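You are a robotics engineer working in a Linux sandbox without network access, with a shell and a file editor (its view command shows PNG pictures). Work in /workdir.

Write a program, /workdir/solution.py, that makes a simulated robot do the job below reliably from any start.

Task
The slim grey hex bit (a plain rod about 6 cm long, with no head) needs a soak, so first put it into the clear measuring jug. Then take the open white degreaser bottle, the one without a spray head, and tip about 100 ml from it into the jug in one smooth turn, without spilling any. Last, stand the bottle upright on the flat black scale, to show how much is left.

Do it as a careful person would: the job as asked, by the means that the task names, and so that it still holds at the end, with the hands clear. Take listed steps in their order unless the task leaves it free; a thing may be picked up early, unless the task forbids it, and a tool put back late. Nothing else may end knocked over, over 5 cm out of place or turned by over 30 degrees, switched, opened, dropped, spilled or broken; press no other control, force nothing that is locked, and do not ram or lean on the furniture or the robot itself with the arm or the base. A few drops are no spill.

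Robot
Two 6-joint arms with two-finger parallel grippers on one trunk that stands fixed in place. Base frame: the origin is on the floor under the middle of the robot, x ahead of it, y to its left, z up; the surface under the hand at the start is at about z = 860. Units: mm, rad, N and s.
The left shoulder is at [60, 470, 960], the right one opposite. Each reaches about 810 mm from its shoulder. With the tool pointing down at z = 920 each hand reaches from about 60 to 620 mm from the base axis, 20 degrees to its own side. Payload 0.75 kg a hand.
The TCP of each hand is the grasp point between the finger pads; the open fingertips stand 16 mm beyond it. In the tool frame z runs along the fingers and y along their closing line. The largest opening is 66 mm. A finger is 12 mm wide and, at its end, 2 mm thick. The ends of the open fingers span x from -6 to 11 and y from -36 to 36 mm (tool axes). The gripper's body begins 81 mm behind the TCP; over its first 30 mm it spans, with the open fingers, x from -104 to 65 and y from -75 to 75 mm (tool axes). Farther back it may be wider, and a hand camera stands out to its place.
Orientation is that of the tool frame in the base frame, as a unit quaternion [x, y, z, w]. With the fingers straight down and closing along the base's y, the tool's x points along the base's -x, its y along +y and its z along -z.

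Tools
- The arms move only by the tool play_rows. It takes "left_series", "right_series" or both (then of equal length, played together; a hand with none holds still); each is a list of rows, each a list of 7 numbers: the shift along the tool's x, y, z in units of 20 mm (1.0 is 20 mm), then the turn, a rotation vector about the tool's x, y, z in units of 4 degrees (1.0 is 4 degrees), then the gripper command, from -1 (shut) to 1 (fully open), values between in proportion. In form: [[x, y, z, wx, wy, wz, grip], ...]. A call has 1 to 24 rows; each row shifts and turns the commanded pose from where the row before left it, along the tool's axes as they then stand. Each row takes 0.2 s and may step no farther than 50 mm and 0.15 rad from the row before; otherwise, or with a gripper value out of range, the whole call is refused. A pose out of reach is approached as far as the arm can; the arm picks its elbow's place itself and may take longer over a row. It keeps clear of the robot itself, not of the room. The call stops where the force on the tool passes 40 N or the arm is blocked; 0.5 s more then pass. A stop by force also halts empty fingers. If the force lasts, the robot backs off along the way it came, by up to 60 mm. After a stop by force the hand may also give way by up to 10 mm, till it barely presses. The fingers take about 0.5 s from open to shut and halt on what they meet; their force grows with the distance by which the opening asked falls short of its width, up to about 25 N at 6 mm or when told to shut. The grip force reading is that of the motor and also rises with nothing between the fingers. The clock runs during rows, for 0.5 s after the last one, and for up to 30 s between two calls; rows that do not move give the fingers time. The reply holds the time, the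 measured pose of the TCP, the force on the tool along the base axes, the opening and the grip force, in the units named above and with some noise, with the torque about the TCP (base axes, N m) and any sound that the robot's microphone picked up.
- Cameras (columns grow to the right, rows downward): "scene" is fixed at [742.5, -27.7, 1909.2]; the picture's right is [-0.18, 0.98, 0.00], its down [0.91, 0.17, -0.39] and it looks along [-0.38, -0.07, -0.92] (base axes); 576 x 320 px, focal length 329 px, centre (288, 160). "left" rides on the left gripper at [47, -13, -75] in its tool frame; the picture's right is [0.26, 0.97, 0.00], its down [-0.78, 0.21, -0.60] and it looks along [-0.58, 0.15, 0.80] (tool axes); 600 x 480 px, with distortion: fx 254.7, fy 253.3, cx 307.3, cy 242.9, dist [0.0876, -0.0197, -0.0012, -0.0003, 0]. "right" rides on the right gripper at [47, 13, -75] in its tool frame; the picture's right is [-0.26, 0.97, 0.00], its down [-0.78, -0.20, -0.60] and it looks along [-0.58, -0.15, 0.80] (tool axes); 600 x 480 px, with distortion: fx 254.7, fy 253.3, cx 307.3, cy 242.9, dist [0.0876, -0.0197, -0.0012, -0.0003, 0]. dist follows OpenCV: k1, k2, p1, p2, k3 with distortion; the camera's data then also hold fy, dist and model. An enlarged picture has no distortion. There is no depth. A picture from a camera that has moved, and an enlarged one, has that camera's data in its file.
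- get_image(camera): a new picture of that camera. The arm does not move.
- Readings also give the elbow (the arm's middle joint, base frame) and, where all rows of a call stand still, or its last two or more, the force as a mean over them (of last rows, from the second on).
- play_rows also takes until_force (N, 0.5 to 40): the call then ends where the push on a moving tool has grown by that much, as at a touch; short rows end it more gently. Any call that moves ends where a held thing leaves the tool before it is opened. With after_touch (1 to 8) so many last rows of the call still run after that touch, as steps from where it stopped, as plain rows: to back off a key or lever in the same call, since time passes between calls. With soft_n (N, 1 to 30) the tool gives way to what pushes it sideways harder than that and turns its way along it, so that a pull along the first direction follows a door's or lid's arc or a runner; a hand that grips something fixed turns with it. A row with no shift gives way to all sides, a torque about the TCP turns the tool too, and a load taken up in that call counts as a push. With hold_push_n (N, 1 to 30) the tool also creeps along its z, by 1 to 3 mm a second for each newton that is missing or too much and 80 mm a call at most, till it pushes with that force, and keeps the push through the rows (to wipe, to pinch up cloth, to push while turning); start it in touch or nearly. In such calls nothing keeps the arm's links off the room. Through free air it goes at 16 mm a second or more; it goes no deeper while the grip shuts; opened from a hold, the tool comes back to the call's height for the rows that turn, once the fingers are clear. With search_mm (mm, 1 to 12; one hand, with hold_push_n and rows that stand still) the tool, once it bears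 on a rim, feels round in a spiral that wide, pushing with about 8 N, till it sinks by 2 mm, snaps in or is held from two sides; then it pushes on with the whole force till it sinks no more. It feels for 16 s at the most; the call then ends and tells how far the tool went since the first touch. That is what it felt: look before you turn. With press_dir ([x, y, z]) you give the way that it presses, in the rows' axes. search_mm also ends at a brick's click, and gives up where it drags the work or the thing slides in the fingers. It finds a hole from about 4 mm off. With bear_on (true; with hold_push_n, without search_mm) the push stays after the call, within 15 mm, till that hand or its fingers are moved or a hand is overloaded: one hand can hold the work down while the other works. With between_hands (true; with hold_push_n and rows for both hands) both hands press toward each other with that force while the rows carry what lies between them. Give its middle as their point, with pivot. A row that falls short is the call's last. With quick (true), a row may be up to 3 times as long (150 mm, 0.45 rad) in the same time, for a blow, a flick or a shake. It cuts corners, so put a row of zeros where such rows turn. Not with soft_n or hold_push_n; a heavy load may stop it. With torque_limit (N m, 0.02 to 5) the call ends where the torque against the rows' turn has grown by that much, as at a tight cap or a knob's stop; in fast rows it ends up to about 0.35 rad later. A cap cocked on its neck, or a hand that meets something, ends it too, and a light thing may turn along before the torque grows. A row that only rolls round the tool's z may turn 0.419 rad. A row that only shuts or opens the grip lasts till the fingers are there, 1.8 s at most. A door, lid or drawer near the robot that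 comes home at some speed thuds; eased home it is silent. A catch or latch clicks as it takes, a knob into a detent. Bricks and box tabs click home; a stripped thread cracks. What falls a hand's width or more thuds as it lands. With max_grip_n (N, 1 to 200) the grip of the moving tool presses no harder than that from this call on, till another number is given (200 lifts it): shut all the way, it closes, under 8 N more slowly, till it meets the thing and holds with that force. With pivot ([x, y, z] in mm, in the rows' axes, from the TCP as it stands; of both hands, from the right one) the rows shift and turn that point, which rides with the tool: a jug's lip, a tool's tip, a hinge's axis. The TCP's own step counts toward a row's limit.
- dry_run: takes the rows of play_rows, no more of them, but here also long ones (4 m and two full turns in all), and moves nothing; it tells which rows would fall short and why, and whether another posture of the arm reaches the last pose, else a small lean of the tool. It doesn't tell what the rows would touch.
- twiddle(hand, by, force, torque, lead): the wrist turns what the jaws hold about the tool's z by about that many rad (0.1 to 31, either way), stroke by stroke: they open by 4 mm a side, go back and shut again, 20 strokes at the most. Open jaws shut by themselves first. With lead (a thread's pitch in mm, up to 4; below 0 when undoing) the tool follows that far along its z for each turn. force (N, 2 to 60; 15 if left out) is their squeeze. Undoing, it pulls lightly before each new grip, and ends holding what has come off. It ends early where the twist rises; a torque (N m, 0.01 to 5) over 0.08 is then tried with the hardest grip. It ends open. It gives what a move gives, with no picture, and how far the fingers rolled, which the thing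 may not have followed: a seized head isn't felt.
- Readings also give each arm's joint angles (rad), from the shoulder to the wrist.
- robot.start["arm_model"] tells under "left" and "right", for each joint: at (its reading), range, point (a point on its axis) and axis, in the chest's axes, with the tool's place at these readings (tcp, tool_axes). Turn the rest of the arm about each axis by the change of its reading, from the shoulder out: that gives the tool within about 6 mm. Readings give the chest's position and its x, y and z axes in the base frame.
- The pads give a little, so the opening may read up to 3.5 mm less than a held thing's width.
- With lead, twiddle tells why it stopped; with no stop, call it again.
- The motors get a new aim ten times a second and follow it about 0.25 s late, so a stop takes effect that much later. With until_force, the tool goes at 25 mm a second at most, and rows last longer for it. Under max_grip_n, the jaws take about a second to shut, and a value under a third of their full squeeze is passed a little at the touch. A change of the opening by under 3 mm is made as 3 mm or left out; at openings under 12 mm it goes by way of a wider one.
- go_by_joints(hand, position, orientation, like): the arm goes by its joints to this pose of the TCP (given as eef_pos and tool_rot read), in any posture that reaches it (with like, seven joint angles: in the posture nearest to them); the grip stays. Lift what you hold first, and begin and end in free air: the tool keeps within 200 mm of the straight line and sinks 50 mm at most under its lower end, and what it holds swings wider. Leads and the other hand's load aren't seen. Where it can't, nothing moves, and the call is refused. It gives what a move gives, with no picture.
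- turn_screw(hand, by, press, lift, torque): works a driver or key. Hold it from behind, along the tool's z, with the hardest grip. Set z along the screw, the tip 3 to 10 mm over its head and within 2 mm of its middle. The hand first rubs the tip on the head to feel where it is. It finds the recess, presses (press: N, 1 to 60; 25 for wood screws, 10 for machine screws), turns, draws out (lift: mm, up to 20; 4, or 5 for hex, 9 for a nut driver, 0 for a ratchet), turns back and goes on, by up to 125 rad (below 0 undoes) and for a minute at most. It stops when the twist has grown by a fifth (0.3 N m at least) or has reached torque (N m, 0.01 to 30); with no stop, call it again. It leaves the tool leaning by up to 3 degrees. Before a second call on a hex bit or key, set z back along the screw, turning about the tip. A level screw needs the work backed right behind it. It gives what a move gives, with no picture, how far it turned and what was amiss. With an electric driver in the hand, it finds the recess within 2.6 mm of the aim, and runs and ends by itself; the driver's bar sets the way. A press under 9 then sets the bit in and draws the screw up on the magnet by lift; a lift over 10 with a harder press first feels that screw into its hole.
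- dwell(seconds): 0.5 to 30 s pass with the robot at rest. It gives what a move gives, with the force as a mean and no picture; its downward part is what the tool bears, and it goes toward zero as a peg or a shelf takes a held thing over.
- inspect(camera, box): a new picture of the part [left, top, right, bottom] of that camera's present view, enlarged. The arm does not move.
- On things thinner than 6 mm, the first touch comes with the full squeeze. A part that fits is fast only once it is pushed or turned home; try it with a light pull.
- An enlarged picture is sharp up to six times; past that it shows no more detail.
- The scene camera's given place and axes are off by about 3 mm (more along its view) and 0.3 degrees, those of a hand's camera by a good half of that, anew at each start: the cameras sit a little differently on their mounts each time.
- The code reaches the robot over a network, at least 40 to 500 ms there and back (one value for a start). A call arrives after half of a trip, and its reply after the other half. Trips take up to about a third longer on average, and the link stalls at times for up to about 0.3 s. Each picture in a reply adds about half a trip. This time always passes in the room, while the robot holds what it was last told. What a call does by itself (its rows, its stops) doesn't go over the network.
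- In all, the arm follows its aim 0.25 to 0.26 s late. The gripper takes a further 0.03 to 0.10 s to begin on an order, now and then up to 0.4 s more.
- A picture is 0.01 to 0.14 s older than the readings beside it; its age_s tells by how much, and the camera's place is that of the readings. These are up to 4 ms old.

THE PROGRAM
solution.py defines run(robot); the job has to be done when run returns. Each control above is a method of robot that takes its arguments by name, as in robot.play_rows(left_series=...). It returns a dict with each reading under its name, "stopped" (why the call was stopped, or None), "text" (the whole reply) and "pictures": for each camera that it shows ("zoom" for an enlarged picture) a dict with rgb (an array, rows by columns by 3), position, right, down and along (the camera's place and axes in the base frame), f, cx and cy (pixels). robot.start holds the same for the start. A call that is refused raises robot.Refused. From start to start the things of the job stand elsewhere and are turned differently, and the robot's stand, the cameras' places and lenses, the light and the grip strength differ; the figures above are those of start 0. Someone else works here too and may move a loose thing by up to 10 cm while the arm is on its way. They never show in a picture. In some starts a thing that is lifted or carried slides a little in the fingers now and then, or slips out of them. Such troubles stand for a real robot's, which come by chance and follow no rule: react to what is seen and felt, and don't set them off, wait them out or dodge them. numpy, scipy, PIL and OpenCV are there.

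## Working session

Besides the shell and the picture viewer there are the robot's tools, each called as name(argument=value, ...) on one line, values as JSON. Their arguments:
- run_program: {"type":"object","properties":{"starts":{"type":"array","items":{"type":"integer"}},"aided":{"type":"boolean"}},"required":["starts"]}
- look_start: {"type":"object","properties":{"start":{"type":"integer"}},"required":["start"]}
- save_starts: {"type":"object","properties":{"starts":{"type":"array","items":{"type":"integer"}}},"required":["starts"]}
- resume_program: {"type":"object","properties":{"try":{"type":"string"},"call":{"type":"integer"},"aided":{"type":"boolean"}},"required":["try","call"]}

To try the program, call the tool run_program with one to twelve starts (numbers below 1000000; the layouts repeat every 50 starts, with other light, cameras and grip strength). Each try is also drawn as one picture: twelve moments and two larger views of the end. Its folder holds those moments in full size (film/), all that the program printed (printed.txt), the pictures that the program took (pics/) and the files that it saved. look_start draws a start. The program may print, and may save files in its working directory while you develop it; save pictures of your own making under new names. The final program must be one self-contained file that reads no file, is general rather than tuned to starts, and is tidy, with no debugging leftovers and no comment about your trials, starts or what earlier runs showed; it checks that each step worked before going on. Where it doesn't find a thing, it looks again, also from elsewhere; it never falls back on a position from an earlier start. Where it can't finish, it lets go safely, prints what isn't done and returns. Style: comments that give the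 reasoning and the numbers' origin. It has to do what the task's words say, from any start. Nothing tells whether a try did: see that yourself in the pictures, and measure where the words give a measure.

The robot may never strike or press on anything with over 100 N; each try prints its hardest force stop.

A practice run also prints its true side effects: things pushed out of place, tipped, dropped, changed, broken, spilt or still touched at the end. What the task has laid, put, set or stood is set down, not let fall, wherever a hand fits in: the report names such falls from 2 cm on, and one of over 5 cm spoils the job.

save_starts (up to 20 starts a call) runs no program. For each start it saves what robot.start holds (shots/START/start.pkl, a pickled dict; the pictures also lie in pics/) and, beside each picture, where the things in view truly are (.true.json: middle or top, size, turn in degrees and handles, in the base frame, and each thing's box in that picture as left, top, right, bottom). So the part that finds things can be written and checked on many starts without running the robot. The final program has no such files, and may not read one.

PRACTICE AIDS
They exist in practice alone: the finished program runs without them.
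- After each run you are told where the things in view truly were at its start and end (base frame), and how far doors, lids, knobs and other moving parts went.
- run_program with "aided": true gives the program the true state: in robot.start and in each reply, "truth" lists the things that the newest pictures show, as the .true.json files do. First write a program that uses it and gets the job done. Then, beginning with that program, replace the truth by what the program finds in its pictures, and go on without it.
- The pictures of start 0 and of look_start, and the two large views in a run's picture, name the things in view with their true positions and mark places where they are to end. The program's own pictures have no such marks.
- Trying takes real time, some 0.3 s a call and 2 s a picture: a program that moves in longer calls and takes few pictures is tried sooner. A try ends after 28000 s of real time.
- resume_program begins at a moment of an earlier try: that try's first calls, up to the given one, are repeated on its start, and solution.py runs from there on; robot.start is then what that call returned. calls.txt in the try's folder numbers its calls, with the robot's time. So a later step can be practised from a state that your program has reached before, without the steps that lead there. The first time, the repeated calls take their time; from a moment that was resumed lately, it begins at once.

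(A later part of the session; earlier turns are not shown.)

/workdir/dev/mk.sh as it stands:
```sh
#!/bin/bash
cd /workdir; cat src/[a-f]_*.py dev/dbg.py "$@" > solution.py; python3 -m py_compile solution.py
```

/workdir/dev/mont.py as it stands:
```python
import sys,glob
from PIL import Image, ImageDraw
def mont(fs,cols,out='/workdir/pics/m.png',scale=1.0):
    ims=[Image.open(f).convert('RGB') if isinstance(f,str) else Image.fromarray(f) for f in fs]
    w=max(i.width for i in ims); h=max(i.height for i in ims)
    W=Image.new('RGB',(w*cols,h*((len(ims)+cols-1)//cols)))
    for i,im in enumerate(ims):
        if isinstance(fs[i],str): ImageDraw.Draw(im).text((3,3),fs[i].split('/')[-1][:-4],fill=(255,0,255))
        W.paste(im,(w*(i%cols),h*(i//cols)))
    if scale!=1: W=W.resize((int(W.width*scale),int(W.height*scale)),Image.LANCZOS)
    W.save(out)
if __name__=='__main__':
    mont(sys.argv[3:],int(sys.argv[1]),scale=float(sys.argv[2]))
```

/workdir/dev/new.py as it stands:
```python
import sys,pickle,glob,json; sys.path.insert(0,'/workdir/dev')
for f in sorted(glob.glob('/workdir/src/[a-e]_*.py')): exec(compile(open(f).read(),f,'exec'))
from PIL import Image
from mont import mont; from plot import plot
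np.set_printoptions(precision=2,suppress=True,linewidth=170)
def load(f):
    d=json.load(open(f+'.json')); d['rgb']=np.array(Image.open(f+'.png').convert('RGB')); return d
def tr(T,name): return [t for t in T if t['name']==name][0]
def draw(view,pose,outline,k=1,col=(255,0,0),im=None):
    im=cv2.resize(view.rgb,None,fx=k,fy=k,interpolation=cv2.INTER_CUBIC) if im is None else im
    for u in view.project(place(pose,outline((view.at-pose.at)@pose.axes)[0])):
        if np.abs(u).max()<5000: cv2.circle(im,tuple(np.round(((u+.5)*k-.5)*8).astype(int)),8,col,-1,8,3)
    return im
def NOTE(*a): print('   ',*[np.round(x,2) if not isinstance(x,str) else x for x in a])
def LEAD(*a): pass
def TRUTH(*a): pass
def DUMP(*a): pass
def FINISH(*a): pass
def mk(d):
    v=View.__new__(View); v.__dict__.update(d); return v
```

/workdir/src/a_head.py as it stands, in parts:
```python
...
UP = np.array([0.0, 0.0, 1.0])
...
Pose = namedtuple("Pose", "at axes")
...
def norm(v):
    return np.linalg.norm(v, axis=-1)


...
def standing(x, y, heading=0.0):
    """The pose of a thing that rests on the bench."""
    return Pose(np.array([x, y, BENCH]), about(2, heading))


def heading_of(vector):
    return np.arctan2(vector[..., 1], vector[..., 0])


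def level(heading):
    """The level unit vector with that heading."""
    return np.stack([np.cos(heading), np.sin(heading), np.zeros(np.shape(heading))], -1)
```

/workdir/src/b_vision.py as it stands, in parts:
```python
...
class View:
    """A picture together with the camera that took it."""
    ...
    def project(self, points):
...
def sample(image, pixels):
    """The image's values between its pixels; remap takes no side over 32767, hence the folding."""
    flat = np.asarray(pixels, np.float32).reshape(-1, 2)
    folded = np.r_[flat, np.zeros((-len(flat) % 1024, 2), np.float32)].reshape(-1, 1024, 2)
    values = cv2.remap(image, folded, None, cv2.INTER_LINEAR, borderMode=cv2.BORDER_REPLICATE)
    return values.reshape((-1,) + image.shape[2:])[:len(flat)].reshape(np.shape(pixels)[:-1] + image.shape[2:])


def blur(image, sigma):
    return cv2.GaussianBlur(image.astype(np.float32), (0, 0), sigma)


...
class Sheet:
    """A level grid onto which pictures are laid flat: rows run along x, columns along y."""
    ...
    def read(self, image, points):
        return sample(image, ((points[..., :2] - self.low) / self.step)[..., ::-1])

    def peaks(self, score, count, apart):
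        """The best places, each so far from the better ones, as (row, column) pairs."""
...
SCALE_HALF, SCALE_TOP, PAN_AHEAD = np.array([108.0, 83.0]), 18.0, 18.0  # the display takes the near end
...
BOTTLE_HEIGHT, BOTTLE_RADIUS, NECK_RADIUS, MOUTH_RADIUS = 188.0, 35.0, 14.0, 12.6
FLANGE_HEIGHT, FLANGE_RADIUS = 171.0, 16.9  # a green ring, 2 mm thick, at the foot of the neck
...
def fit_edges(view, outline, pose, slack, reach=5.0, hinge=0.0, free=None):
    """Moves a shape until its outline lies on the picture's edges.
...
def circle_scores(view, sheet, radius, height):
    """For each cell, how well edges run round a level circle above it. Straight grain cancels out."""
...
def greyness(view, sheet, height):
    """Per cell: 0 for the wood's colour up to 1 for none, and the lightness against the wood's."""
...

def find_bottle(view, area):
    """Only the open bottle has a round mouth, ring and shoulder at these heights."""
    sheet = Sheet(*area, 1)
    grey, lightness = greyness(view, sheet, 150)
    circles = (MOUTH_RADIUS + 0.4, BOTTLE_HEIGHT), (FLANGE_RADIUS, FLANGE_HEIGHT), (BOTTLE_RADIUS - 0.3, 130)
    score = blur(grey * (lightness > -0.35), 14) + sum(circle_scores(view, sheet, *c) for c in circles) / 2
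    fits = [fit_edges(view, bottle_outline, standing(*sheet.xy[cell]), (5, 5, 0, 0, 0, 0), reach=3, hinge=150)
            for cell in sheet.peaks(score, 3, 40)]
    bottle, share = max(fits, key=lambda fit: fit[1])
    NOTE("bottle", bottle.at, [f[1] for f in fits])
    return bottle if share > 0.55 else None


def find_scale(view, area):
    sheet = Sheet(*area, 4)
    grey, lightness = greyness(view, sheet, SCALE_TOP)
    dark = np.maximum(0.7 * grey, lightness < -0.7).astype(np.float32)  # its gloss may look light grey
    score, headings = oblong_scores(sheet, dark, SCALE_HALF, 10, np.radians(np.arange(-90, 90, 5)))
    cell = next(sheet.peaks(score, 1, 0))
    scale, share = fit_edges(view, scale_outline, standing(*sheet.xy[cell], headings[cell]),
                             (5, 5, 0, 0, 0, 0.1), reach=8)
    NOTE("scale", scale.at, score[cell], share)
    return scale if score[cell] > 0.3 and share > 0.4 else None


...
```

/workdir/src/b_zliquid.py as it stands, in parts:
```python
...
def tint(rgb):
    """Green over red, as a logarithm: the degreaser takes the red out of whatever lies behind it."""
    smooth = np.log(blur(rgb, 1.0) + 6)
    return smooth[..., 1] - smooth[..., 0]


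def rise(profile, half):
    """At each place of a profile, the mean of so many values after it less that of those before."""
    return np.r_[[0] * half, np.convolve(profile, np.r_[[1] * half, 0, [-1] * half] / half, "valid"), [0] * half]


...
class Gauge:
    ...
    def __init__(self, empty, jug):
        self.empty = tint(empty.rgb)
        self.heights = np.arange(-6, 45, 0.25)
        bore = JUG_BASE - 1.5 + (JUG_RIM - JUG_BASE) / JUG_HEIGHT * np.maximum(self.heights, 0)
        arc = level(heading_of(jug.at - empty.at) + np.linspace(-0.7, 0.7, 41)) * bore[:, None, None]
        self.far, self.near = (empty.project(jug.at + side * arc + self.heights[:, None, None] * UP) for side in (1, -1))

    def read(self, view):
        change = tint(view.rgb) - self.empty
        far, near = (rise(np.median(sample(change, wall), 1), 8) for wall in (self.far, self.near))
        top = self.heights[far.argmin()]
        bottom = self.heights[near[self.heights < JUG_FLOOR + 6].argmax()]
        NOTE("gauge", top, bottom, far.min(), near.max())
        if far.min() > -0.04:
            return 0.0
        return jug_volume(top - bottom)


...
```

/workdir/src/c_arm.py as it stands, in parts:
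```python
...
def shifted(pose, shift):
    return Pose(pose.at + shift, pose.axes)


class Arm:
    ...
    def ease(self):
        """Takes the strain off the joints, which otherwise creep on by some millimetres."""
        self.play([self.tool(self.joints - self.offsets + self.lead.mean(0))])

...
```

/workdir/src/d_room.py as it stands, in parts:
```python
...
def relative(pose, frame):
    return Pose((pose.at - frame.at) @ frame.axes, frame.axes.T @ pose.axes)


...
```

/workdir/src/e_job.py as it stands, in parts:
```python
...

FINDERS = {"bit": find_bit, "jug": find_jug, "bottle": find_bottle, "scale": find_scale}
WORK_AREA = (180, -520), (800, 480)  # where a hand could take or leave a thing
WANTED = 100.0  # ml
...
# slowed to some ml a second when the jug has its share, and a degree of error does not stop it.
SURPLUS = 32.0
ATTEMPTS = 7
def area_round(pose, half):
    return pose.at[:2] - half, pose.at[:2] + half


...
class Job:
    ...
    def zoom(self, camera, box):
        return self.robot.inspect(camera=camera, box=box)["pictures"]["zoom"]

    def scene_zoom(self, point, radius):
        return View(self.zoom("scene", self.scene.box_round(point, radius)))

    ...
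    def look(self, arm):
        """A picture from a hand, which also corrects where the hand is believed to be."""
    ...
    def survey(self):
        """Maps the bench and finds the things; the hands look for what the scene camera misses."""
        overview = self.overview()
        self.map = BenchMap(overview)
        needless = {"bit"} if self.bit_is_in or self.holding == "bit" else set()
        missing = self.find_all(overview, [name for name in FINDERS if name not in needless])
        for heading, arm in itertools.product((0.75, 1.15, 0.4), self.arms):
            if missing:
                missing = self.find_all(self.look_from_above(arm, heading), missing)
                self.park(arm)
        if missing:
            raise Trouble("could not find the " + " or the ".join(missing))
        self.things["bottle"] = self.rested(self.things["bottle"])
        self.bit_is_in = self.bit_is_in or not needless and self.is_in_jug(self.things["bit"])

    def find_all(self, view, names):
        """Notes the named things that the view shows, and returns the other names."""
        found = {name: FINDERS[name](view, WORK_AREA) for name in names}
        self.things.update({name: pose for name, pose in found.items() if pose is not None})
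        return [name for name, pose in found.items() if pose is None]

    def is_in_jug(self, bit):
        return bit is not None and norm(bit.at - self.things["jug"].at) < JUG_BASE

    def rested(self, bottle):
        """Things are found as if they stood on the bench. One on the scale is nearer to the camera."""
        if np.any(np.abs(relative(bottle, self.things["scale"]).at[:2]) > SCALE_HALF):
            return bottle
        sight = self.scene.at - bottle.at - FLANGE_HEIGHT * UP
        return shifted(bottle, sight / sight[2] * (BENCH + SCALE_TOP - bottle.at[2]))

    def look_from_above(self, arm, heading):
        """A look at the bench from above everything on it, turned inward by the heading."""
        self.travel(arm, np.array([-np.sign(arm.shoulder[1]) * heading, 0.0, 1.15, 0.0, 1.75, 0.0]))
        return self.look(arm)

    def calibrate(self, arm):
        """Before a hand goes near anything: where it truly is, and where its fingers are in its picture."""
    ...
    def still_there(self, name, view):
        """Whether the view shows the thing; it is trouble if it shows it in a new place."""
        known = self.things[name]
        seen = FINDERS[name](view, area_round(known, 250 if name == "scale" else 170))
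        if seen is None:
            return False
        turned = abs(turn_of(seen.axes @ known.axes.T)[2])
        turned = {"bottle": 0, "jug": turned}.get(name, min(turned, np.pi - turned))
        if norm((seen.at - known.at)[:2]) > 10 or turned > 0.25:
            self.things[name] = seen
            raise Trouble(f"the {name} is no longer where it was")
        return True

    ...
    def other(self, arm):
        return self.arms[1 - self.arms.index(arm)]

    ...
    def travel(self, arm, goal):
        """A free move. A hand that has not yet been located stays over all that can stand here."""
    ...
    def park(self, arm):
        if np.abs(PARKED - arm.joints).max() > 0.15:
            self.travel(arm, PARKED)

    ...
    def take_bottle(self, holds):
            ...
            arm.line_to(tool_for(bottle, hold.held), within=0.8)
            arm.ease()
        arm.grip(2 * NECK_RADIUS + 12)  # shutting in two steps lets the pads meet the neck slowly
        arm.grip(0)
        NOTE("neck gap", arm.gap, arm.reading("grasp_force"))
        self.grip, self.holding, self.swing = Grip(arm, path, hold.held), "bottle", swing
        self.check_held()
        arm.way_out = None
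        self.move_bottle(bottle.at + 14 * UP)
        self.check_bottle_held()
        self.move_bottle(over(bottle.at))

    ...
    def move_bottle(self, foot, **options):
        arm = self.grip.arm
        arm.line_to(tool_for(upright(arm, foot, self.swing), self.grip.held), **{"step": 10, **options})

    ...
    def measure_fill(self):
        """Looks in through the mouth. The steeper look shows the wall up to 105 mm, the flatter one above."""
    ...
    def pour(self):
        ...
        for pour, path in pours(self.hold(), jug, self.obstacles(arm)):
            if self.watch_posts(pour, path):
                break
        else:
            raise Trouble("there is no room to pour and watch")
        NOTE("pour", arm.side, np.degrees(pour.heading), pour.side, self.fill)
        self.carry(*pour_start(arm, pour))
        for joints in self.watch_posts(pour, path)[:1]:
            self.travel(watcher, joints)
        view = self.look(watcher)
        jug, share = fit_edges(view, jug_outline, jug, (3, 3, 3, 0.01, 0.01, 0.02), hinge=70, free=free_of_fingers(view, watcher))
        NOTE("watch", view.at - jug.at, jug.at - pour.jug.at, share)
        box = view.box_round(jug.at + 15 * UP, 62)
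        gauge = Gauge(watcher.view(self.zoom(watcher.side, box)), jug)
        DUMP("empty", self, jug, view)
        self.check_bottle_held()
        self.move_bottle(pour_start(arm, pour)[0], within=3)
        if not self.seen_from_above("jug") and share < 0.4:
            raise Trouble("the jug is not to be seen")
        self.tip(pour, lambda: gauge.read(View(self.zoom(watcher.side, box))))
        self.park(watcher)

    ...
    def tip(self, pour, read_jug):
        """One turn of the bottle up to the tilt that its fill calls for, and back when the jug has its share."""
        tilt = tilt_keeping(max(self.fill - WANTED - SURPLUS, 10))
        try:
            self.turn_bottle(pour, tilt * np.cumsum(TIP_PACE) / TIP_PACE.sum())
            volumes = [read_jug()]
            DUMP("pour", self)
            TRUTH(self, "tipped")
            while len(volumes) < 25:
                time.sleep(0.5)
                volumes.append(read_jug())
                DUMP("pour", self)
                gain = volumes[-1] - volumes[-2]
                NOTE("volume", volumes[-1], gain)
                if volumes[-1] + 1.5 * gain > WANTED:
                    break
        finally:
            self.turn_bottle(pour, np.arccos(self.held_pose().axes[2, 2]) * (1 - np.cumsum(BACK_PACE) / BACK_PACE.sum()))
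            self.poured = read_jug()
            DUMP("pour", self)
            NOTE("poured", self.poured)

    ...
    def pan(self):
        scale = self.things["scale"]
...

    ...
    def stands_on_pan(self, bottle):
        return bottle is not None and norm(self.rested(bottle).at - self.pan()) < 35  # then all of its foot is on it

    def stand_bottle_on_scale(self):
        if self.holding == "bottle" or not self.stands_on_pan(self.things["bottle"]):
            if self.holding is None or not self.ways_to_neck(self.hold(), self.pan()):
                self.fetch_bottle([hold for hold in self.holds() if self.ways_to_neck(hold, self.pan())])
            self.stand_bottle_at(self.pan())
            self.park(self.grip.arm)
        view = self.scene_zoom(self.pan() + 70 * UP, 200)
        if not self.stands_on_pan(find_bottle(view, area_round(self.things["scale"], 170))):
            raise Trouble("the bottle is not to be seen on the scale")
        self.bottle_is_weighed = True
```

run_program(starts=[0,8], aided=true)

```text
start 0: the program ran to its end; ended at 315 s after 190 calls; force stops 0; side effects: none; picture: runs/015_start0/film.png
truly, at the start (base frame, mm): long hex bit middle [356.0, -50.0, 865.0], turned -90.0 degrees; jug top [368.0, 158.0, 864.0], turned 102.0 degrees; degreaser bottle middle [476.0, -136.0, 954.0], turned -154.0 degrees; measuring jug middle [365.0, 172.0, 932.0], turned 102.0 degrees; kitchen scale pan top [638.0, 50.0, 878.0], turned -90.0 degrees; paint brush middle [555.0, -560.0, 868.0], turned -86.0 degrees; grease tin middle [585.0, -360.0, 871.0], turned -90.0 degrees; rag drawer middle [441.0, -510.0, 734.0], slid to 0.0 (shut 0.0, open 340.0)
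truly, at the end (base frame, mm): jug top [368.0, 158.0, 864.0], turned 102.0 degrees; degreaser bottle middle [638.0, 51.0, 972.0], turned -125.0 degrees; measuring jug middle [365.0, 172.0, 932.0], turned 102.0 degrees; paint brush middle [555.0, -560.0, 868.0], turned -86.0 degrees; brake lever middle [538.0, 323.0, 868.0], turned -165.0 degrees; handlebar stem middle [586.0, 494.0, 880.0], turned -78.0 degrees; brake lever arm middle [524.0, 257.0, 867.0], turned to -0.0 degrees (shut 0.0, open 32.0); grease tin middle [585.0, -360.0, 871.0], turned -90.0 degrees
truly, parts that move: rag drawer slides from 0 (shut) to 340 (open) mm: 0 at the start, 0 to 0 on the way, 0 at the end; brake lever screw turns from -720 (shut) to 760 (open) degrees: 0 at the start, 0 to 0 on the way, 0 at the end; brake lever arm turns from 0 (shut) to 32 (open) degrees: -0 at the start, -0 to -0 on the way, -0 at the end; stem bolt turns from -720 (shut) to 760 (open) degrees: 0 at the start, 0 to 0 on the way, 0 at the end; kitchen scale tare button slides from 0 (shut) to 2 (open) mm: -0 at the start, -0 to -0 on the way, -0 at the end; tube drawer slides from 0 (shut) to 340 (open) mm: 0 at the start, 0 to 0 on the way, 0 at the end; rack clamp bolt turns from -720 (shut) to 760 (open) degrees: 0 at the start, 0 to 0 on the way, 0 at the end; front lamp button slides from 0 (shut) to 2 (open) mm: -0 at the start, -0 to -0 on the way, -0 at the end
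Attempt 1: the bottle is not to be seen on the scale
Attempt 2: the bottle is not to be seen on the scale
Attempt 3: the bottle is not to be seen on the scale
Attempt 4: the bottle is not to be seen on the scale
Attempt 5: the bottle is not to be seen on the scale
Attempt 6: the bottle is not to be seen on the scale
Attempt 7: the bottle is not to be seen on the scale
Not done: the bottle is not on the scale

start 8: the program ran to its end; ended at 175 s after 130 calls; force stops 0; side effects: none; picture: runs/015_start8/film.png
truly, at the start (base frame, mm): long hex bit middle [306.0, -50.0, 865.0], turned -90.0 degrees; jug top [333.0, 92.0, 864.0], turned 157.0 degrees; degreaser bottle middle [311.0, -188.0, 954.0], turned 49.0 degrees; measuring jug middle [320.0, 98.0, 932.0], turned 157.0 degrees; kitchen scale pan top [588.0, 50.0, 878.0], turned -90.0 degrees; stem bolt middle [549.0, 433.0, 905.0], turned to 0.0 degrees (shut -720.0, open 760.0); paint brush middle [505.0, -560.0, 868.0], turned -86.0 degrees; handlebar stem middle [536.0, 494.0, 880.0], turned -78.0 degrees; brake lever middle [488.0, 323.0, 868.0], turned -165.0 degrees; grease tin middle [535.0, -360.0, 871.0], turned -90.0 degrees; brake lever arm middle [474.0, 257.0, 867.0], turned to -0.0 degrees (shut 0.0, open 32.0); sponge middle [300.0, 800.0, 876.0]; spare crank arm middle [621.0, 464.0, 870.0], turned -96.0 degrees; crank bolt middle [629.0, 545.0, 880.0], turned to 0.0 degrees (shut -720.0, open 760.0); spare seat post middle [588.0, -654.0, 874.0], turned -90.0 degrees; sanding block middle [550.0, -240.0, 875.0], turned 0.0 degrees
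truly, at the end (base frame, mm): long hex bit middle [325.0, 106.0, 869.0], turned -144.0 degrees; jug top [333.0, 92.0, 864.0], turned 157.0 degrees; degreaser bottle middle [585.0, 47.0, 972.0], turned 47.0 degrees; measuring jug middle [319.0, 98.0, 932.0], turned 157.0 degrees; kitchen scale pan top [588.0, 50.0, 878.0], turned -90.0 degrees; paint brush middle [505.0, -560.0, 868.0], turned -86.0 degrees; handlebar stem middle [536.0, 494.0, 880.0], turned -78.0 degrees; brake lever middle [488.0, 323.0, 868.0], turned -165.0 degrees; grease tin middle [535.0, -360.0, 871.0], turned -90.0 degrees; brake lever arm middle [474.0, 257.0, 867.0], turned to -0.0 degrees (shut 0.0, open 32.0); spare crank arm middle [621.0, 464.0, 870.0], turned -96.0 degrees; rag drawer middle [391.0, -510.0, 734.0], slid to 0.0 (shut 0.0, open 340.0); spare seat post middle [588.0, -654.0, 874.0], turned -90.0 degrees
truly, parts that move: stem bolt turns from -720 (shut) to 760 (open) degrees: 0 at the start, 0 to 0 on the way, 0 at the end; brake lever arm turns from 0 (shut) to 32 (open) degrees: -0 at the start, -0 to -0 on the way, -0 at the end; crank bolt turns from -720 (shut) to 760 (open) degrees: 0 at the start, 0 to 0 on the way, 0 at the end; brake lever screw turns from -720 (shut) to 760 (open) degrees: 0 at the start, 0 to 0 on the way, 0 at the end; kitchen scale tare button slides from 0 (shut) to 2 (open) mm: -0 at the start, -0 to -0 on the way, -0 at the end; rack clamp bolt turns from -720 (shut) to 760 (open) degrees: 0 at the start, 0 to 0 on the way, 0 at the end; tube drawer slides from 0 (shut) to 340 (open) mm: 0 at the start, 0 to 0 on the way, 0 at the end; spares drawer slides from 0 (shut) to 340 (open) mm: 0 at the start, 0 to 0 on the way, 0 at the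 end
Done, with 104 ml in the jug.
```

```bash
cd /workdir && grep -v "lead\|^line\|^look" runs/015_start0/log.txt | cut -c1-220 | head -110
```

```text
bit [360 -46] [0.81 0.67 0.49]
jug [372.54 158.34 860.  ] 0.89 0.63
bottle [ 478.59 -132.54  860.  ] [0.81 0.28 0.4 ]
scale [622.68  53.39 860.  ] 0.9 0.76
bit grip left 36.15 [ 0.47 -0.   -0.88] [-0.88 -0.   -0.47]
mount [ 0.32 -0.95  0.57] 0.99
jug [372.7 158.2 860. ] 0.88 0.64
bottle [ 478.81 -132.39  860.  ] [0.78 0.22 0.25]
bit [362. -46.] [0.81 0.18 0.13]
bit gap 9.8 [ 1.13  0.09 -0.67] [-2.7  1.9  6. ]
bottle [ 478.81 -132.39  860.  ] [0.78 0.19 0.27]
jug [372.34 159.7  860.  ] 0.8 0.59
bit [378.54 155.34] [0.79 0.11 0.05]
mount [ 0.67  1.32 -0.42] 0.98
jug [372.39 158.49 860.  ] 0.86 0.63
bottle [ 480.61 -130.81  860.  ] [0.79 0.17 0.2 ]
bottle fit [ 2.45  2.46 -3.15] [0.46 0.35] 0.95
fill 65.0 0.04 [109.    9.5]
take bottle left 25.0 [1. 0. 0.]
jug [372.81 159.84 860.  ] 0.87 0.64
bottle [ 479.26 -130.16  860.  ] [0.95 0.22 0.4 ]
bottle fit [ 1.61  1.98 -0.11] [-0.09  0.05] 0.99
bottle fit [ 0.94 -0.83 -0.95] [ 0.23 -0.01] 0.99
bottle fit [-0.1  -0.2  -0.23] [ 0.31 -0.33] 0.98
neck miss [-0.91  0.1  -0.41]
neck gap 27.6 25.0
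bottle fit [-0.6  -1.1   0.94] [-0.4  -0.44] 0.96
held [ -7.08   1.24 176.17] [ 479.9  -133.55  863.85] 27.6
   truth held {'centre': [475.0, -137.0, 956.0], 'yaw': -154.0, 'tilt': 1, 'foot_top_z': [862.0, 1051.0]} [ 479.23 -134.27  957.85]
pour left -24.92 -1 228.8
jug [372.61 158.09 860.  ] 0.85 0.62
bottle fit [-0.06  0.07 -1.78] [-1.6   1.79] 0.96
held [ -6.95   1.2  178.01] [428.41 271.16 936.12] 27.4
   truth held {'centre': [420.0, 273.0, 1030.0], 'yaw': -149.0, 'tilt': 1, 'foot_top_z': [935.0, 1125.0]} [ 425.79  274.09 1030.04]
watch [ -70.64 -283.83  130.58] [-1.2   1.2   0.95] 0.36
bottle fit [-1.25  0.25 -0.62] [-1.27  1.14] 0.96
held [ -5.69   1.48 178.52] [426.14 273.42 935.43] 27.4
   truth held {'centre': [419.0, 273.0, 1029.0], 'yaw': -149.0, 'tilt': 1, 'foot_top_z': [934.0, 1124.0]} [ 424.06  275.29 1029.38]
jug [372.47 158.29 860.  ] 0.83 0.58
tilt 92.47 90.48 [-0.49  0.26  0.1 ]
gauge 8.0 6.75 -0.08 0.2
   truth tipped {'centre': [413.0, 251.0, 1082.0], 'yaw': 154.0, 'tilt': 91, 'foot_top_z': [1033.0, 1132.0]} [ 417.67  257.59 1080.89]
gauge 11.25 7.0 -0.09 0.21
volume 27.84 19.69
gauge 13.5 7.0 -0.09 0.2
volume 42.74 14.9
gauge 14.25 7.25 -0.09 0.2
volume 46.07 3.33
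gauge 15.5 7.25 -0.1 0.21
volume 54.41 8.34
gauge 16.5 7.5 -0.09 0.19
volume 59.42 5.02
gauge 16.5 7.5 -0.11 0.2
volume 59.42 0.0
gauge 18.0 7.75 -0.1 0.19
volume 67.95 8.52
gauge 19.75 6.25 -0.12 0.22
volume 91.62 23.67
tilt 0.0 0.71 [-2.2   0.21  4.39]
gauge 20.5 7.0 -0.11 0.23
poured 91.62
jug [372.28 158.61 860.  ] 0.87 0.63
bottle fit [0.87 0.42 1.12] [ 0.44 -0.45] 0.97
held [ -6.55   1.04 177.44] [643.02  56.99 917.41] 27.3
   truth held {'centre': [640.0, 54.0, 1012.0], 'yaw': -125.0, 'tilt': 1, 'foot_top_z': [917.0, 1107.0]} [ 643.74   56.26 1011.4 ]
scale bared 12
down 6 [ 1.75 -1.37 -0.15] [ 2.8 -0.7  4.5]
   truth down {'centre': [640.0, 54.0, 1012.0], 'yaw': -125.0, 'tilt': 1, 'foot_top_z': [917.0, 1107.0]} [641.66  52.35 971.85]
bottle fit [ 3.19  6.43 -3.12] [1.01 0.54] 0.97
bottle [638.97  56.59 860.  ] [0.46 0.34 0.32]
TROUBLE the bottle is not to be seen on the scale
jug [372.55 160.11 860.  ] 0.93 0.68
bottle [637.02  54.69 860.  ] [0.6  0.29 0.31]
scale [622.62  53.33 860.  ] 0.83 0.85
bottle [637.14  54.33 860.  ] [0.52 0.38 0.29]
TROUBLE the bottle is not to be seen on the scale
jug [372.54 160.21 860.  ] 0.93 0.68
bottle [637.1   54.51 860.  ] [0.58 0.3  0.38]
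scale [622.67  53.34 860.  ] 0.83 0.8
bottle [637.14  54.35 860.  ] [0.53 0.35 0.3 ]
TROUBLE the bottle is not to be seen on the scale
jug [372.31 158.66 860.  ] 0.93 0.68
bottle [637.1   54.52 860.  ] [0.58 0.29 0.3 ]
scale [622.65  53.35 860.  ] 0.83 0.82
bottle [637.17  54.34 860.  ] [0.52 0.38 0.32]
TROUBLE the bottle is not to be seen on the scale
jug [372.31 158.55 860.  ] 0.93 0.69
bottle [637.14  54.51 860.  ] [0.58 0.27 0.32]
scale [622.59  53.37 860.  ] 0.83 0.83
bottle [637.15  54.31 860.  ] [0.52 0.35 0.28]
TROUBLE the bottle is not to be seen on the scale
jug [372.51 160.25 860.  ] 0.93 0.68
bottle [637.11  54.52 860.  ] [0.58 0.32 0.31]
scale [622.63  53.37 860.  ] 0.83 0.8
bottle [637.11  54.33 860.  ] [0.53 0.33 0.3 ]
TROUBLE the bottle is not to be seen on the scale
jug [372.53 158.55 860.  ] 0.93 0.69
bottle [637.12  54.51 860.  ] [0.58 0.31 0.4 ]
scale [622.64  53.35 860.  ] 0.83 0.8
bottle [637.13  54.32 860.  ] [0.52 0.34 0.31]
TROUBLE the bottle is not to be seen on the scale
```

View /workdir/runs/015_start0/film.png

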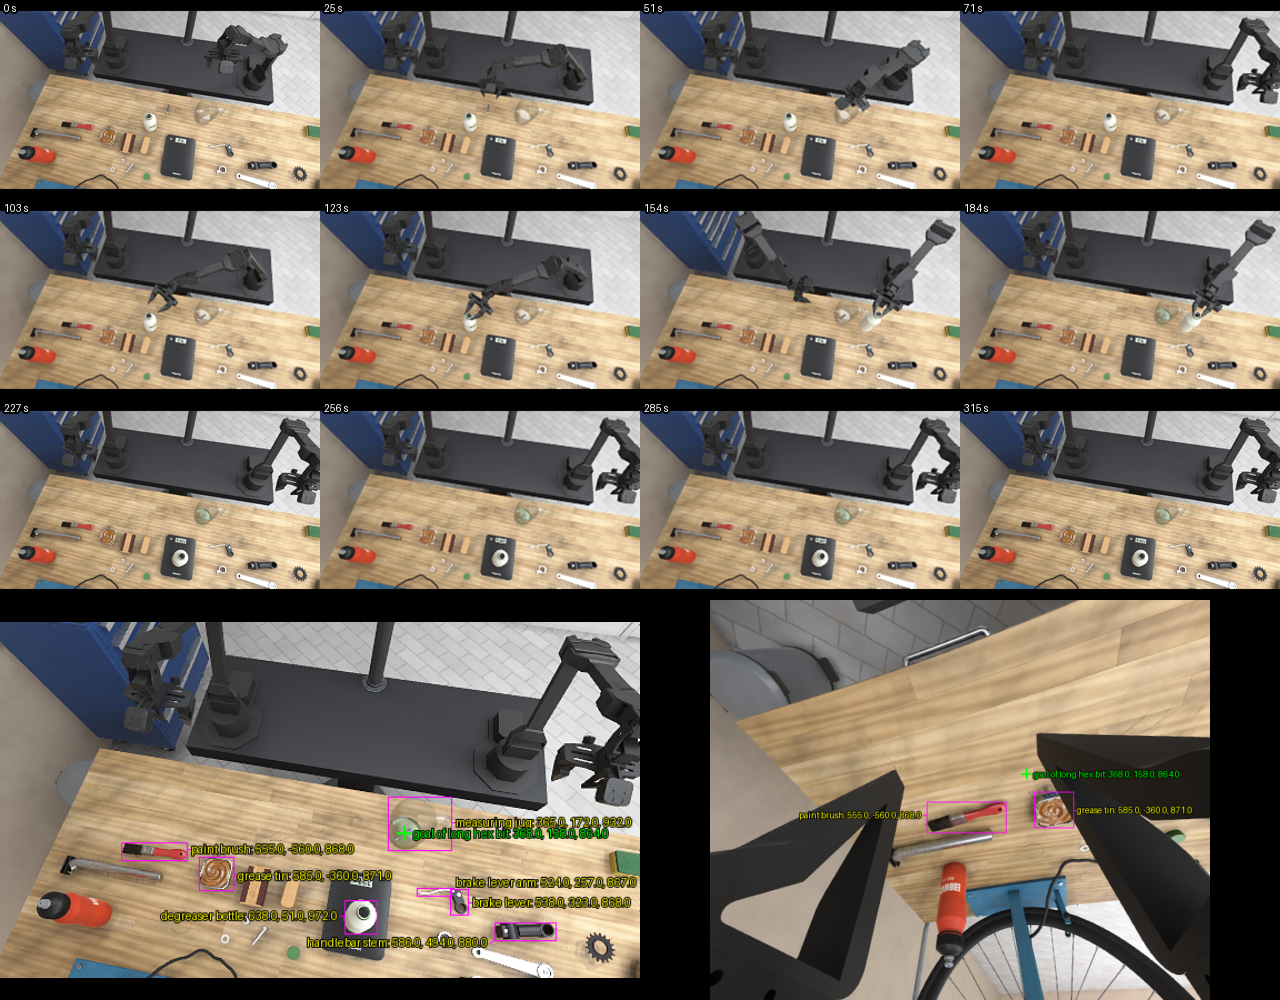

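```bash
cd /workdir && grep -A40 "^watch" runs/015_start8/log.txt | grep -v "lead\|^line\|^look" | cut -c1-200; grep "^fill\|^pour " runs/015_start8/log.txt; cat > dev/g.py <<'E'
exec(open('/workdir/dev/new.py').read())
ims=[]
for d in sys.argv[1:]:
    D=pickle.load(open(f'runs/{d}/dumps.pkl','rb'))
    P=[x for x in D if x[0]=='pour']; E=[x for x in D if x[0]=='empty'][-1]
    ims+=[mk(E[2][1]).rgb]+[mk(x[1]).rgb for x in (P[0],P[len(P)//2],P[-2],P[-1])]+[cv2.resize(np.array(Image.open(f'runs/{d}/display.png')),(600,333))]
mont(ims,6,scale=0.45)
E
python3 dev/g.py 015_start0 015_start8
```

```text
watch [ 81.28 284.99 138.34] [-1.49 -0.71  1.34] 0.54
bottle fit [0.07 0.97 0.29] [0.08 0.63] 0.95
held [ -8.73  -0.08 177.76] [200.81  83.05 920.13] 27.3
   truth held {'centre': [206.0, 83.0, 1010.0], 'yaw': 71.0, 'tilt': 1, 'foot_top_z': [915.0, 1104.0]} [ 200.93   84.09 1014.12]
jug [328.47  94.09 860.  ] 1.01 0.78
tilt 92.36 92.13 [ 1.17  0.16 -4.22]
gauge 3.75 1.5 -0.07 0.17
   truth tipped {'centre': [227.0, 82.0, 1072.0], 'yaw': 95.0, 'tilt': 91, 'foot_top_z': [1024.0, 1120.0]} [ 222.94   84.9  1079.27]
gauge 6.5 1.75 -0.06 0.17
volume 31.14 16.45
gauge 7.5 1.75 -0.06 0.17
volume 37.76 6.62
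gauge 9.5 1.75 -0.06 0.17
volume 51.07 13.3
gauge 10.0 1.75 -0.06 0.17
volume 54.41 3.34
gauge 10.5 2.0 -0.08 0.18
volume 56.08 1.67
gauge 11.75 2.0 -0.06 0.18
volume 64.46 8.38
gauge 11.25 2.0 -0.07 0.18
volume 61.1 -3.36
gauge 10.25 2.0 -0.07 0.18
volume 54.41 -6.69
gauge 12.5 2.0 -0.08 0.18
volume 69.76 15.35
gauge 13.25 2.25 -0.07 0.19
volume 73.39 3.63
gauge 13.0 2.25 -0.08 0.19
volume 71.57 -1.82
gauge 14.0 2.25 -0.08 0.18
volume 78.84 7.27
gauge 14.0 2.25 -0.08 0.18
volume 78.84 0.0
fill 65.5 0.05 [106.    5.5]
pour right 94.35 -1 230.61
```

View /workdir/pics/m.png

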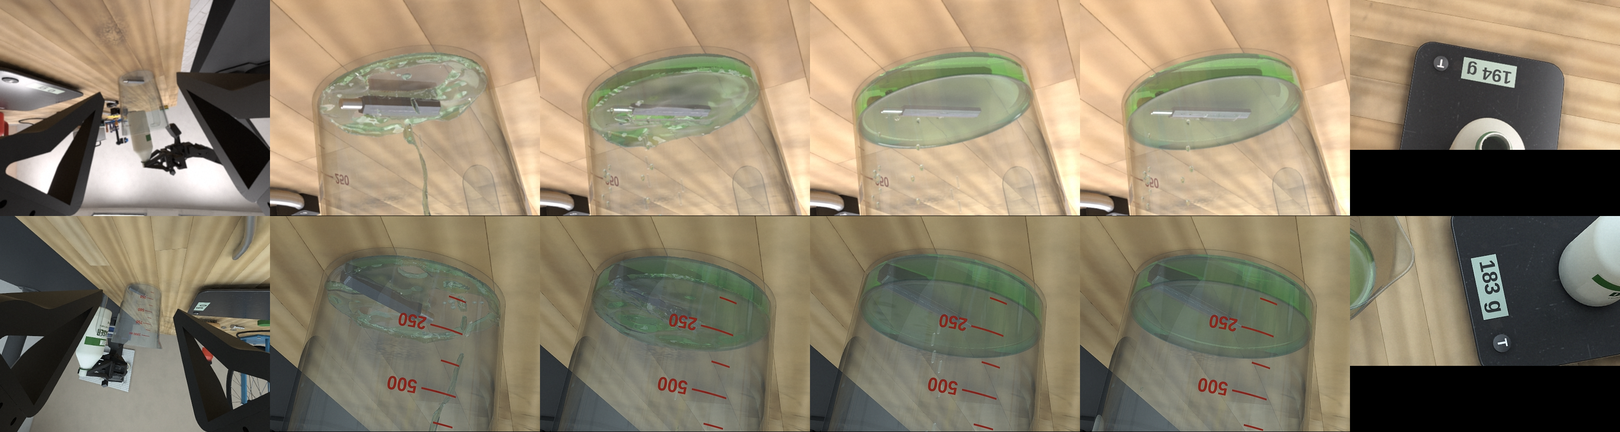

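```bash
cd /workdir && cat > dev/g2.py <<'E'
exec(open('/workdir/dev/new.py').read())
ims=[]
for d in sys.argv[1:]:
    D=pickle.load(open(f'runs/{d}/dumps.pkl','rb'))
    P=[mk(x[1]) for x in D if x[0]=='pour']; E=[x for x in D if x[0]=='empty'][-1]
    e=mk(E[1]); jug=Pose(*E[2][0])
    hs=np.arange(40,-10,-0.25); bore=47+0.072*np.maximum(hs,0)
    ang=heading_of(jug.at-e.at)+np.linspace(-np.pi/2,1.5*np.pi,600)
    px=e.project(jug.at+level(ang)*bore[:,None,None]+hs[:,None,None]*UP)
    for v in [P[i] for i in np.linspace(0,len(P)-1,6).astype(int)]:
        ch=tint(v.rgb)-tint(e.rgb)
        a=sample(v.rgb,px); b=np.clip(sample(ch,px)*700+60,0,255).astype(np.uint8)
        ims+=[a,np.dstack([b]*3)]
mont(ims,4,scale=0.65)
E
python3 dev/g2.py 015_start0 015_start8; grep -n "" runs/015_start8/calls.txt | sed -n 85,120p | cut -d: -f2 | tr '\n' ';'
```

```text
85 114.9 s inspect;86 116.0 s play_rows;87 116.8 s play_rows;88 117.8 s play_rows;89 118.8 s play_rows;90 118.9 s inspect;91 124.4 s play_rows;92 124.5 s inspect;93 125.2 s inspect;94 125.8 s inspect;95 126.5 s inspect;96 127.1 s inspect;97 127.8 s inspect;98 128.4 s inspect;99 129.1 s inspect;100 129.7 s inspect;101 130.4 s inspect;102 131.0 s inspect;103 131.6 s inspect;104 132.3 s inspect;105 132.9 s inspect;106 133.6 s inspect;107 134.2 s inspect;108 134.9 s inspect;109 140.3 s play_rows;110 140.4 s inspect;111 145.3 s play_rows;112 145.4 s inspect;113 151.1 s play_rows;114 155.1 s play_rows;115 155.2 s get_image;116 155.6 s inspect;117 155.9 s inspect;118 157.9 s play_rows;119 158.7 s play_rows;120 160.9 s play_rows;
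```

View /workdir/pics/m.png

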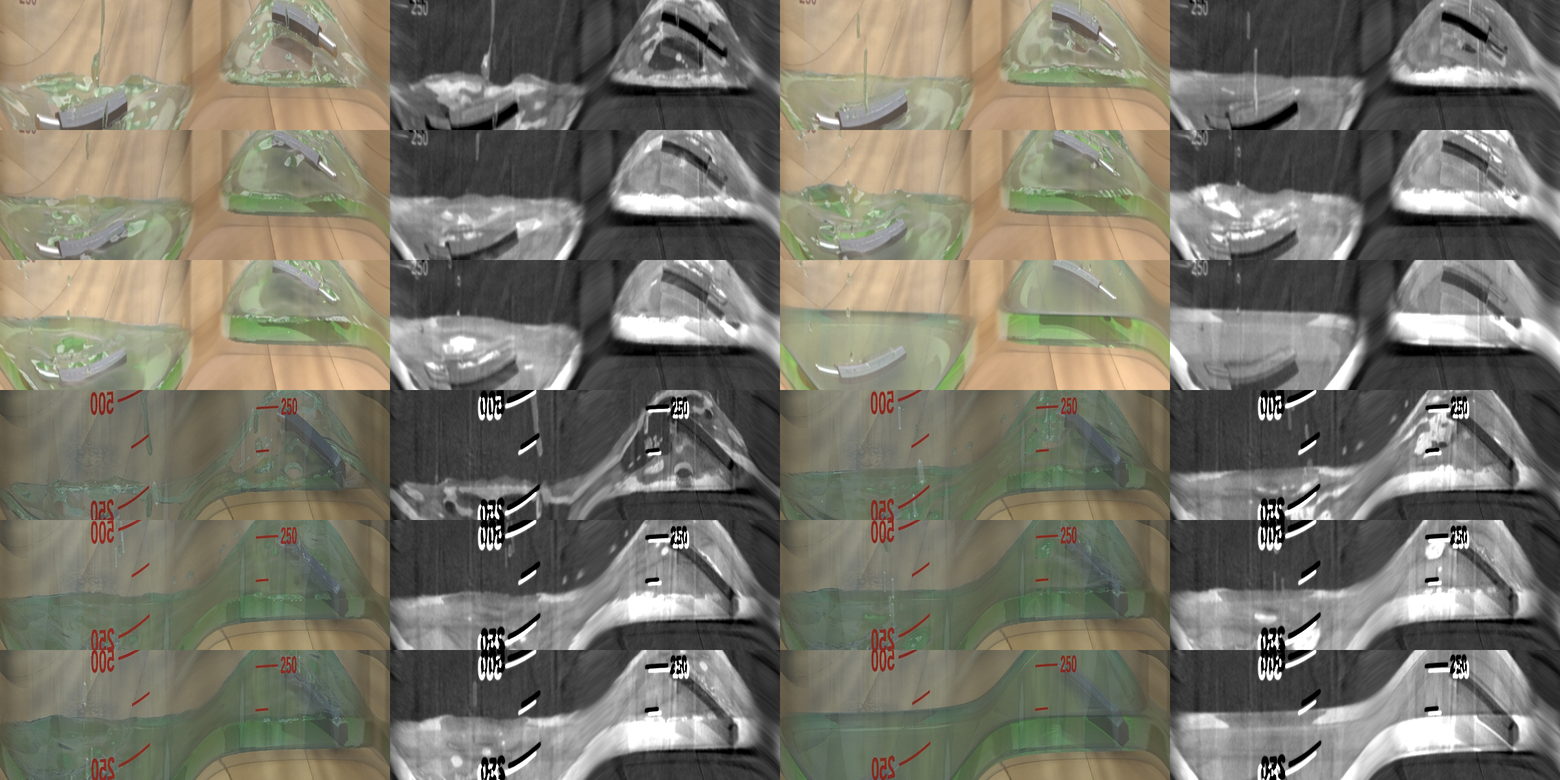

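```bash
cd /workdir && python3 - <<'E'
s=open('src/b_vision.py').read()
old=s[s.index("def find_bottle("):s.index("def find_scale(")]
new='''def find_bottle(view, area, raised=0.0):
    """Only the open bottle has a round mouth, ring and shoulder at these heights."""
    sheet = Sheet(*area, 1)
    grey, lightness = greyness(view, sheet, raised + 150)
    circles = (MOUTH_RADIUS + 0.4, BOTTLE_HEIGHT), (FLANGE_RADIUS, FLANGE_HEIGHT), (BOTTLE_RADIUS - 0.3, 130)
    score = blur(grey * (lightness > -0.35), 14) + sum(circle_scores(view, sheet, r, raised + z) for r, z in circles) / 2
    guesses = [shifted(standing(*sheet.xy[cell]), raised * UP) for cell in sheet.peaks(score, 3, 40)]
    fits = [fit_edges(view, bottle_outline, guess, (5, 5, 0, 0, 0, 0), reach=3, hinge=150) for guess in guesses]
    bottle, share = max(fits, key=lambda fit: fit[1])
    NOTE("bottle", bottle.at, [f[1] for f in fits])
    return bottle if share > 0.52 else None


'''
s=s.replace(old,new); open('src/b_vision.py','w').write(s)
s=open('src/e_job.py').read()
s=s.replace('''FINDERS = {"bit": find_bit, "jug": find_jug, "bottle": find_bottle, "scale": find_scale}''','''FINDERS = {"bit": find_bit, "jug": find_jug, "scale": find_scale, "bottle": find_bottle}''')
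s=s.replace('''        self.things["bottle"] = self.rested(self.things["bottle"])
''','')
old=s[s.index("    def find_all("):s.index("    def is_in_jug")]
new='''    def find(self, name, view, area):
        """The thing's pose, or None. The bottle may stand on the scale as well as on the bench."""
        if name == "bottle" and "scale" in self.things:
            scale = self.things["scale"]
            bottle = find_bottle(view, area_round(scale, 130), SCALE_TOP)
            if bottle is not None and np.all(np.abs(relative(bottle, scale).at[:2]) < SCALE_HALF):
                return bottle
        return FINDERS[name](view, area)

    def find_all(self, view, names):
        """Notes the named things that the view shows, and returns the other names."""
        missing = []
        for name in names:
            pose = self.find(name, view, WORK_AREA)
            if pose is None:
                missing.append(name)
            else:
                self.things[name] = pose
        return missing

'''
s=s.replace(old,new)
old=s[s.index("    def rested("):s.index("    def look_from_above")]
s=s.replace(old,'')
s=s.replace('''        seen = FINDERS[name](view, area_round(known, 250 if name == "scale" else 170))''','''        seen = self.find(name, view, area_round(known, 170))''')
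s=s.replace('''norm(self.rested(bottle).at - self.pan()) < 35''','''norm(bottle.at - self.pan()) < 35''')
s=s.replace('''        if not self.stands_on_pan(find_bottle(view, area_round(self.things["scale"], 170))):''','''        if not self.stands_on_pan(find_bottle(view, area_round(self.things["scale"], 130), SCALE_TOP)):''')
s=s.replace('''        self.move_bottle(bottle.at + 14 * UP)
''','''        self.move_bottle(bottle.at + 14 * UP, within=5)
''')
s=s.replace('''            self.travel(watcher, joints)
        view = self.look(watcher)''','''            self.travel(watcher, joints)
        watcher.ease()
        view = self.look(watcher)''')
s=s.replace("lambda: gauge.read(View(self.zoom(watcher.side, box)))","lambda: gauge.read(watcher.view(self.zoom(watcher.side, box)))")
s=s.replace("SURPLUS = 32.0","SURPLUS = 50.0")
s=s.replace('''                gain = volumes[-1] - volumes[-2]
                NOTE("volume", volumes[-1], gain)
                if volumes[-1] + 1.5 * gain > WANTED:''','''                gain, now = np.polyfit(np.arange(-len(volumes[-4:]), 0) + 1, volumes[-4:], 1)
                NOTE("volume", volumes[-1], now, gain)
                if now + 1.3 * gain > WANTED:''')
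open('src/e_job.py','w').write(s)
s=open('src/b_zliquid.py').read()
s=s.replace('''        self.empty = tint(empty.rgb)
''','')
s=s.replace('''        self.far, self.near = (empty.project(jug.at + side * arc + self.heights[:, None, None] * UP) for side in (1, -1))
''','''        self.walls = jug.at + np.array([arc, -arc]) + self.heights[:, None, None] * UP
        self.empty = sample(tint(empty.rgb), empty.project(self.walls))
''')
s=s.replace('''        change = tint(view.rgb) - self.empty
        far, near = (rise(np.median(sample(change, wall), 1), 8) for wall in (self.far, self.near))''','''        change = sample(tint(view.rgb), view.project(self.walls)) - self.empty
        far, near = (rise(np.median(wall, 1), 8) for wall in change)''')
open('src/b_zliquid.py','w').write(s)
E
cat > dev/x2.py <<'E'
_pour=Job.pour
def pour_weighing(self):
    if not getattr(self,'w0',False):
        for arm in sorted(self.arms, key=lambda arm: -norm(arm.shoulder - self.things["bottle"].at)):
            self.park(self.other(arm)); self.calibrate(arm)
        self.fill = self.fill or self.measure_fill()
        for arm in self.arms: self.park(arm)
        self.stand_bottle_on_scale(); self.w0=True; self.bottle_is_weighed=False
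        s=self.things['scale']; v=self.scene_zoom(s.at-85*s.axes[:,0]*np.sign(s.axes[0,0]),45); cv2.imwrite('display0.png',v.rgb[...,::-1])
        self.survey()
    _pour(self)
Job.pour=pour_weighing
E
dev/mk.sh dev/x2.py
```

```text
(no output)
```

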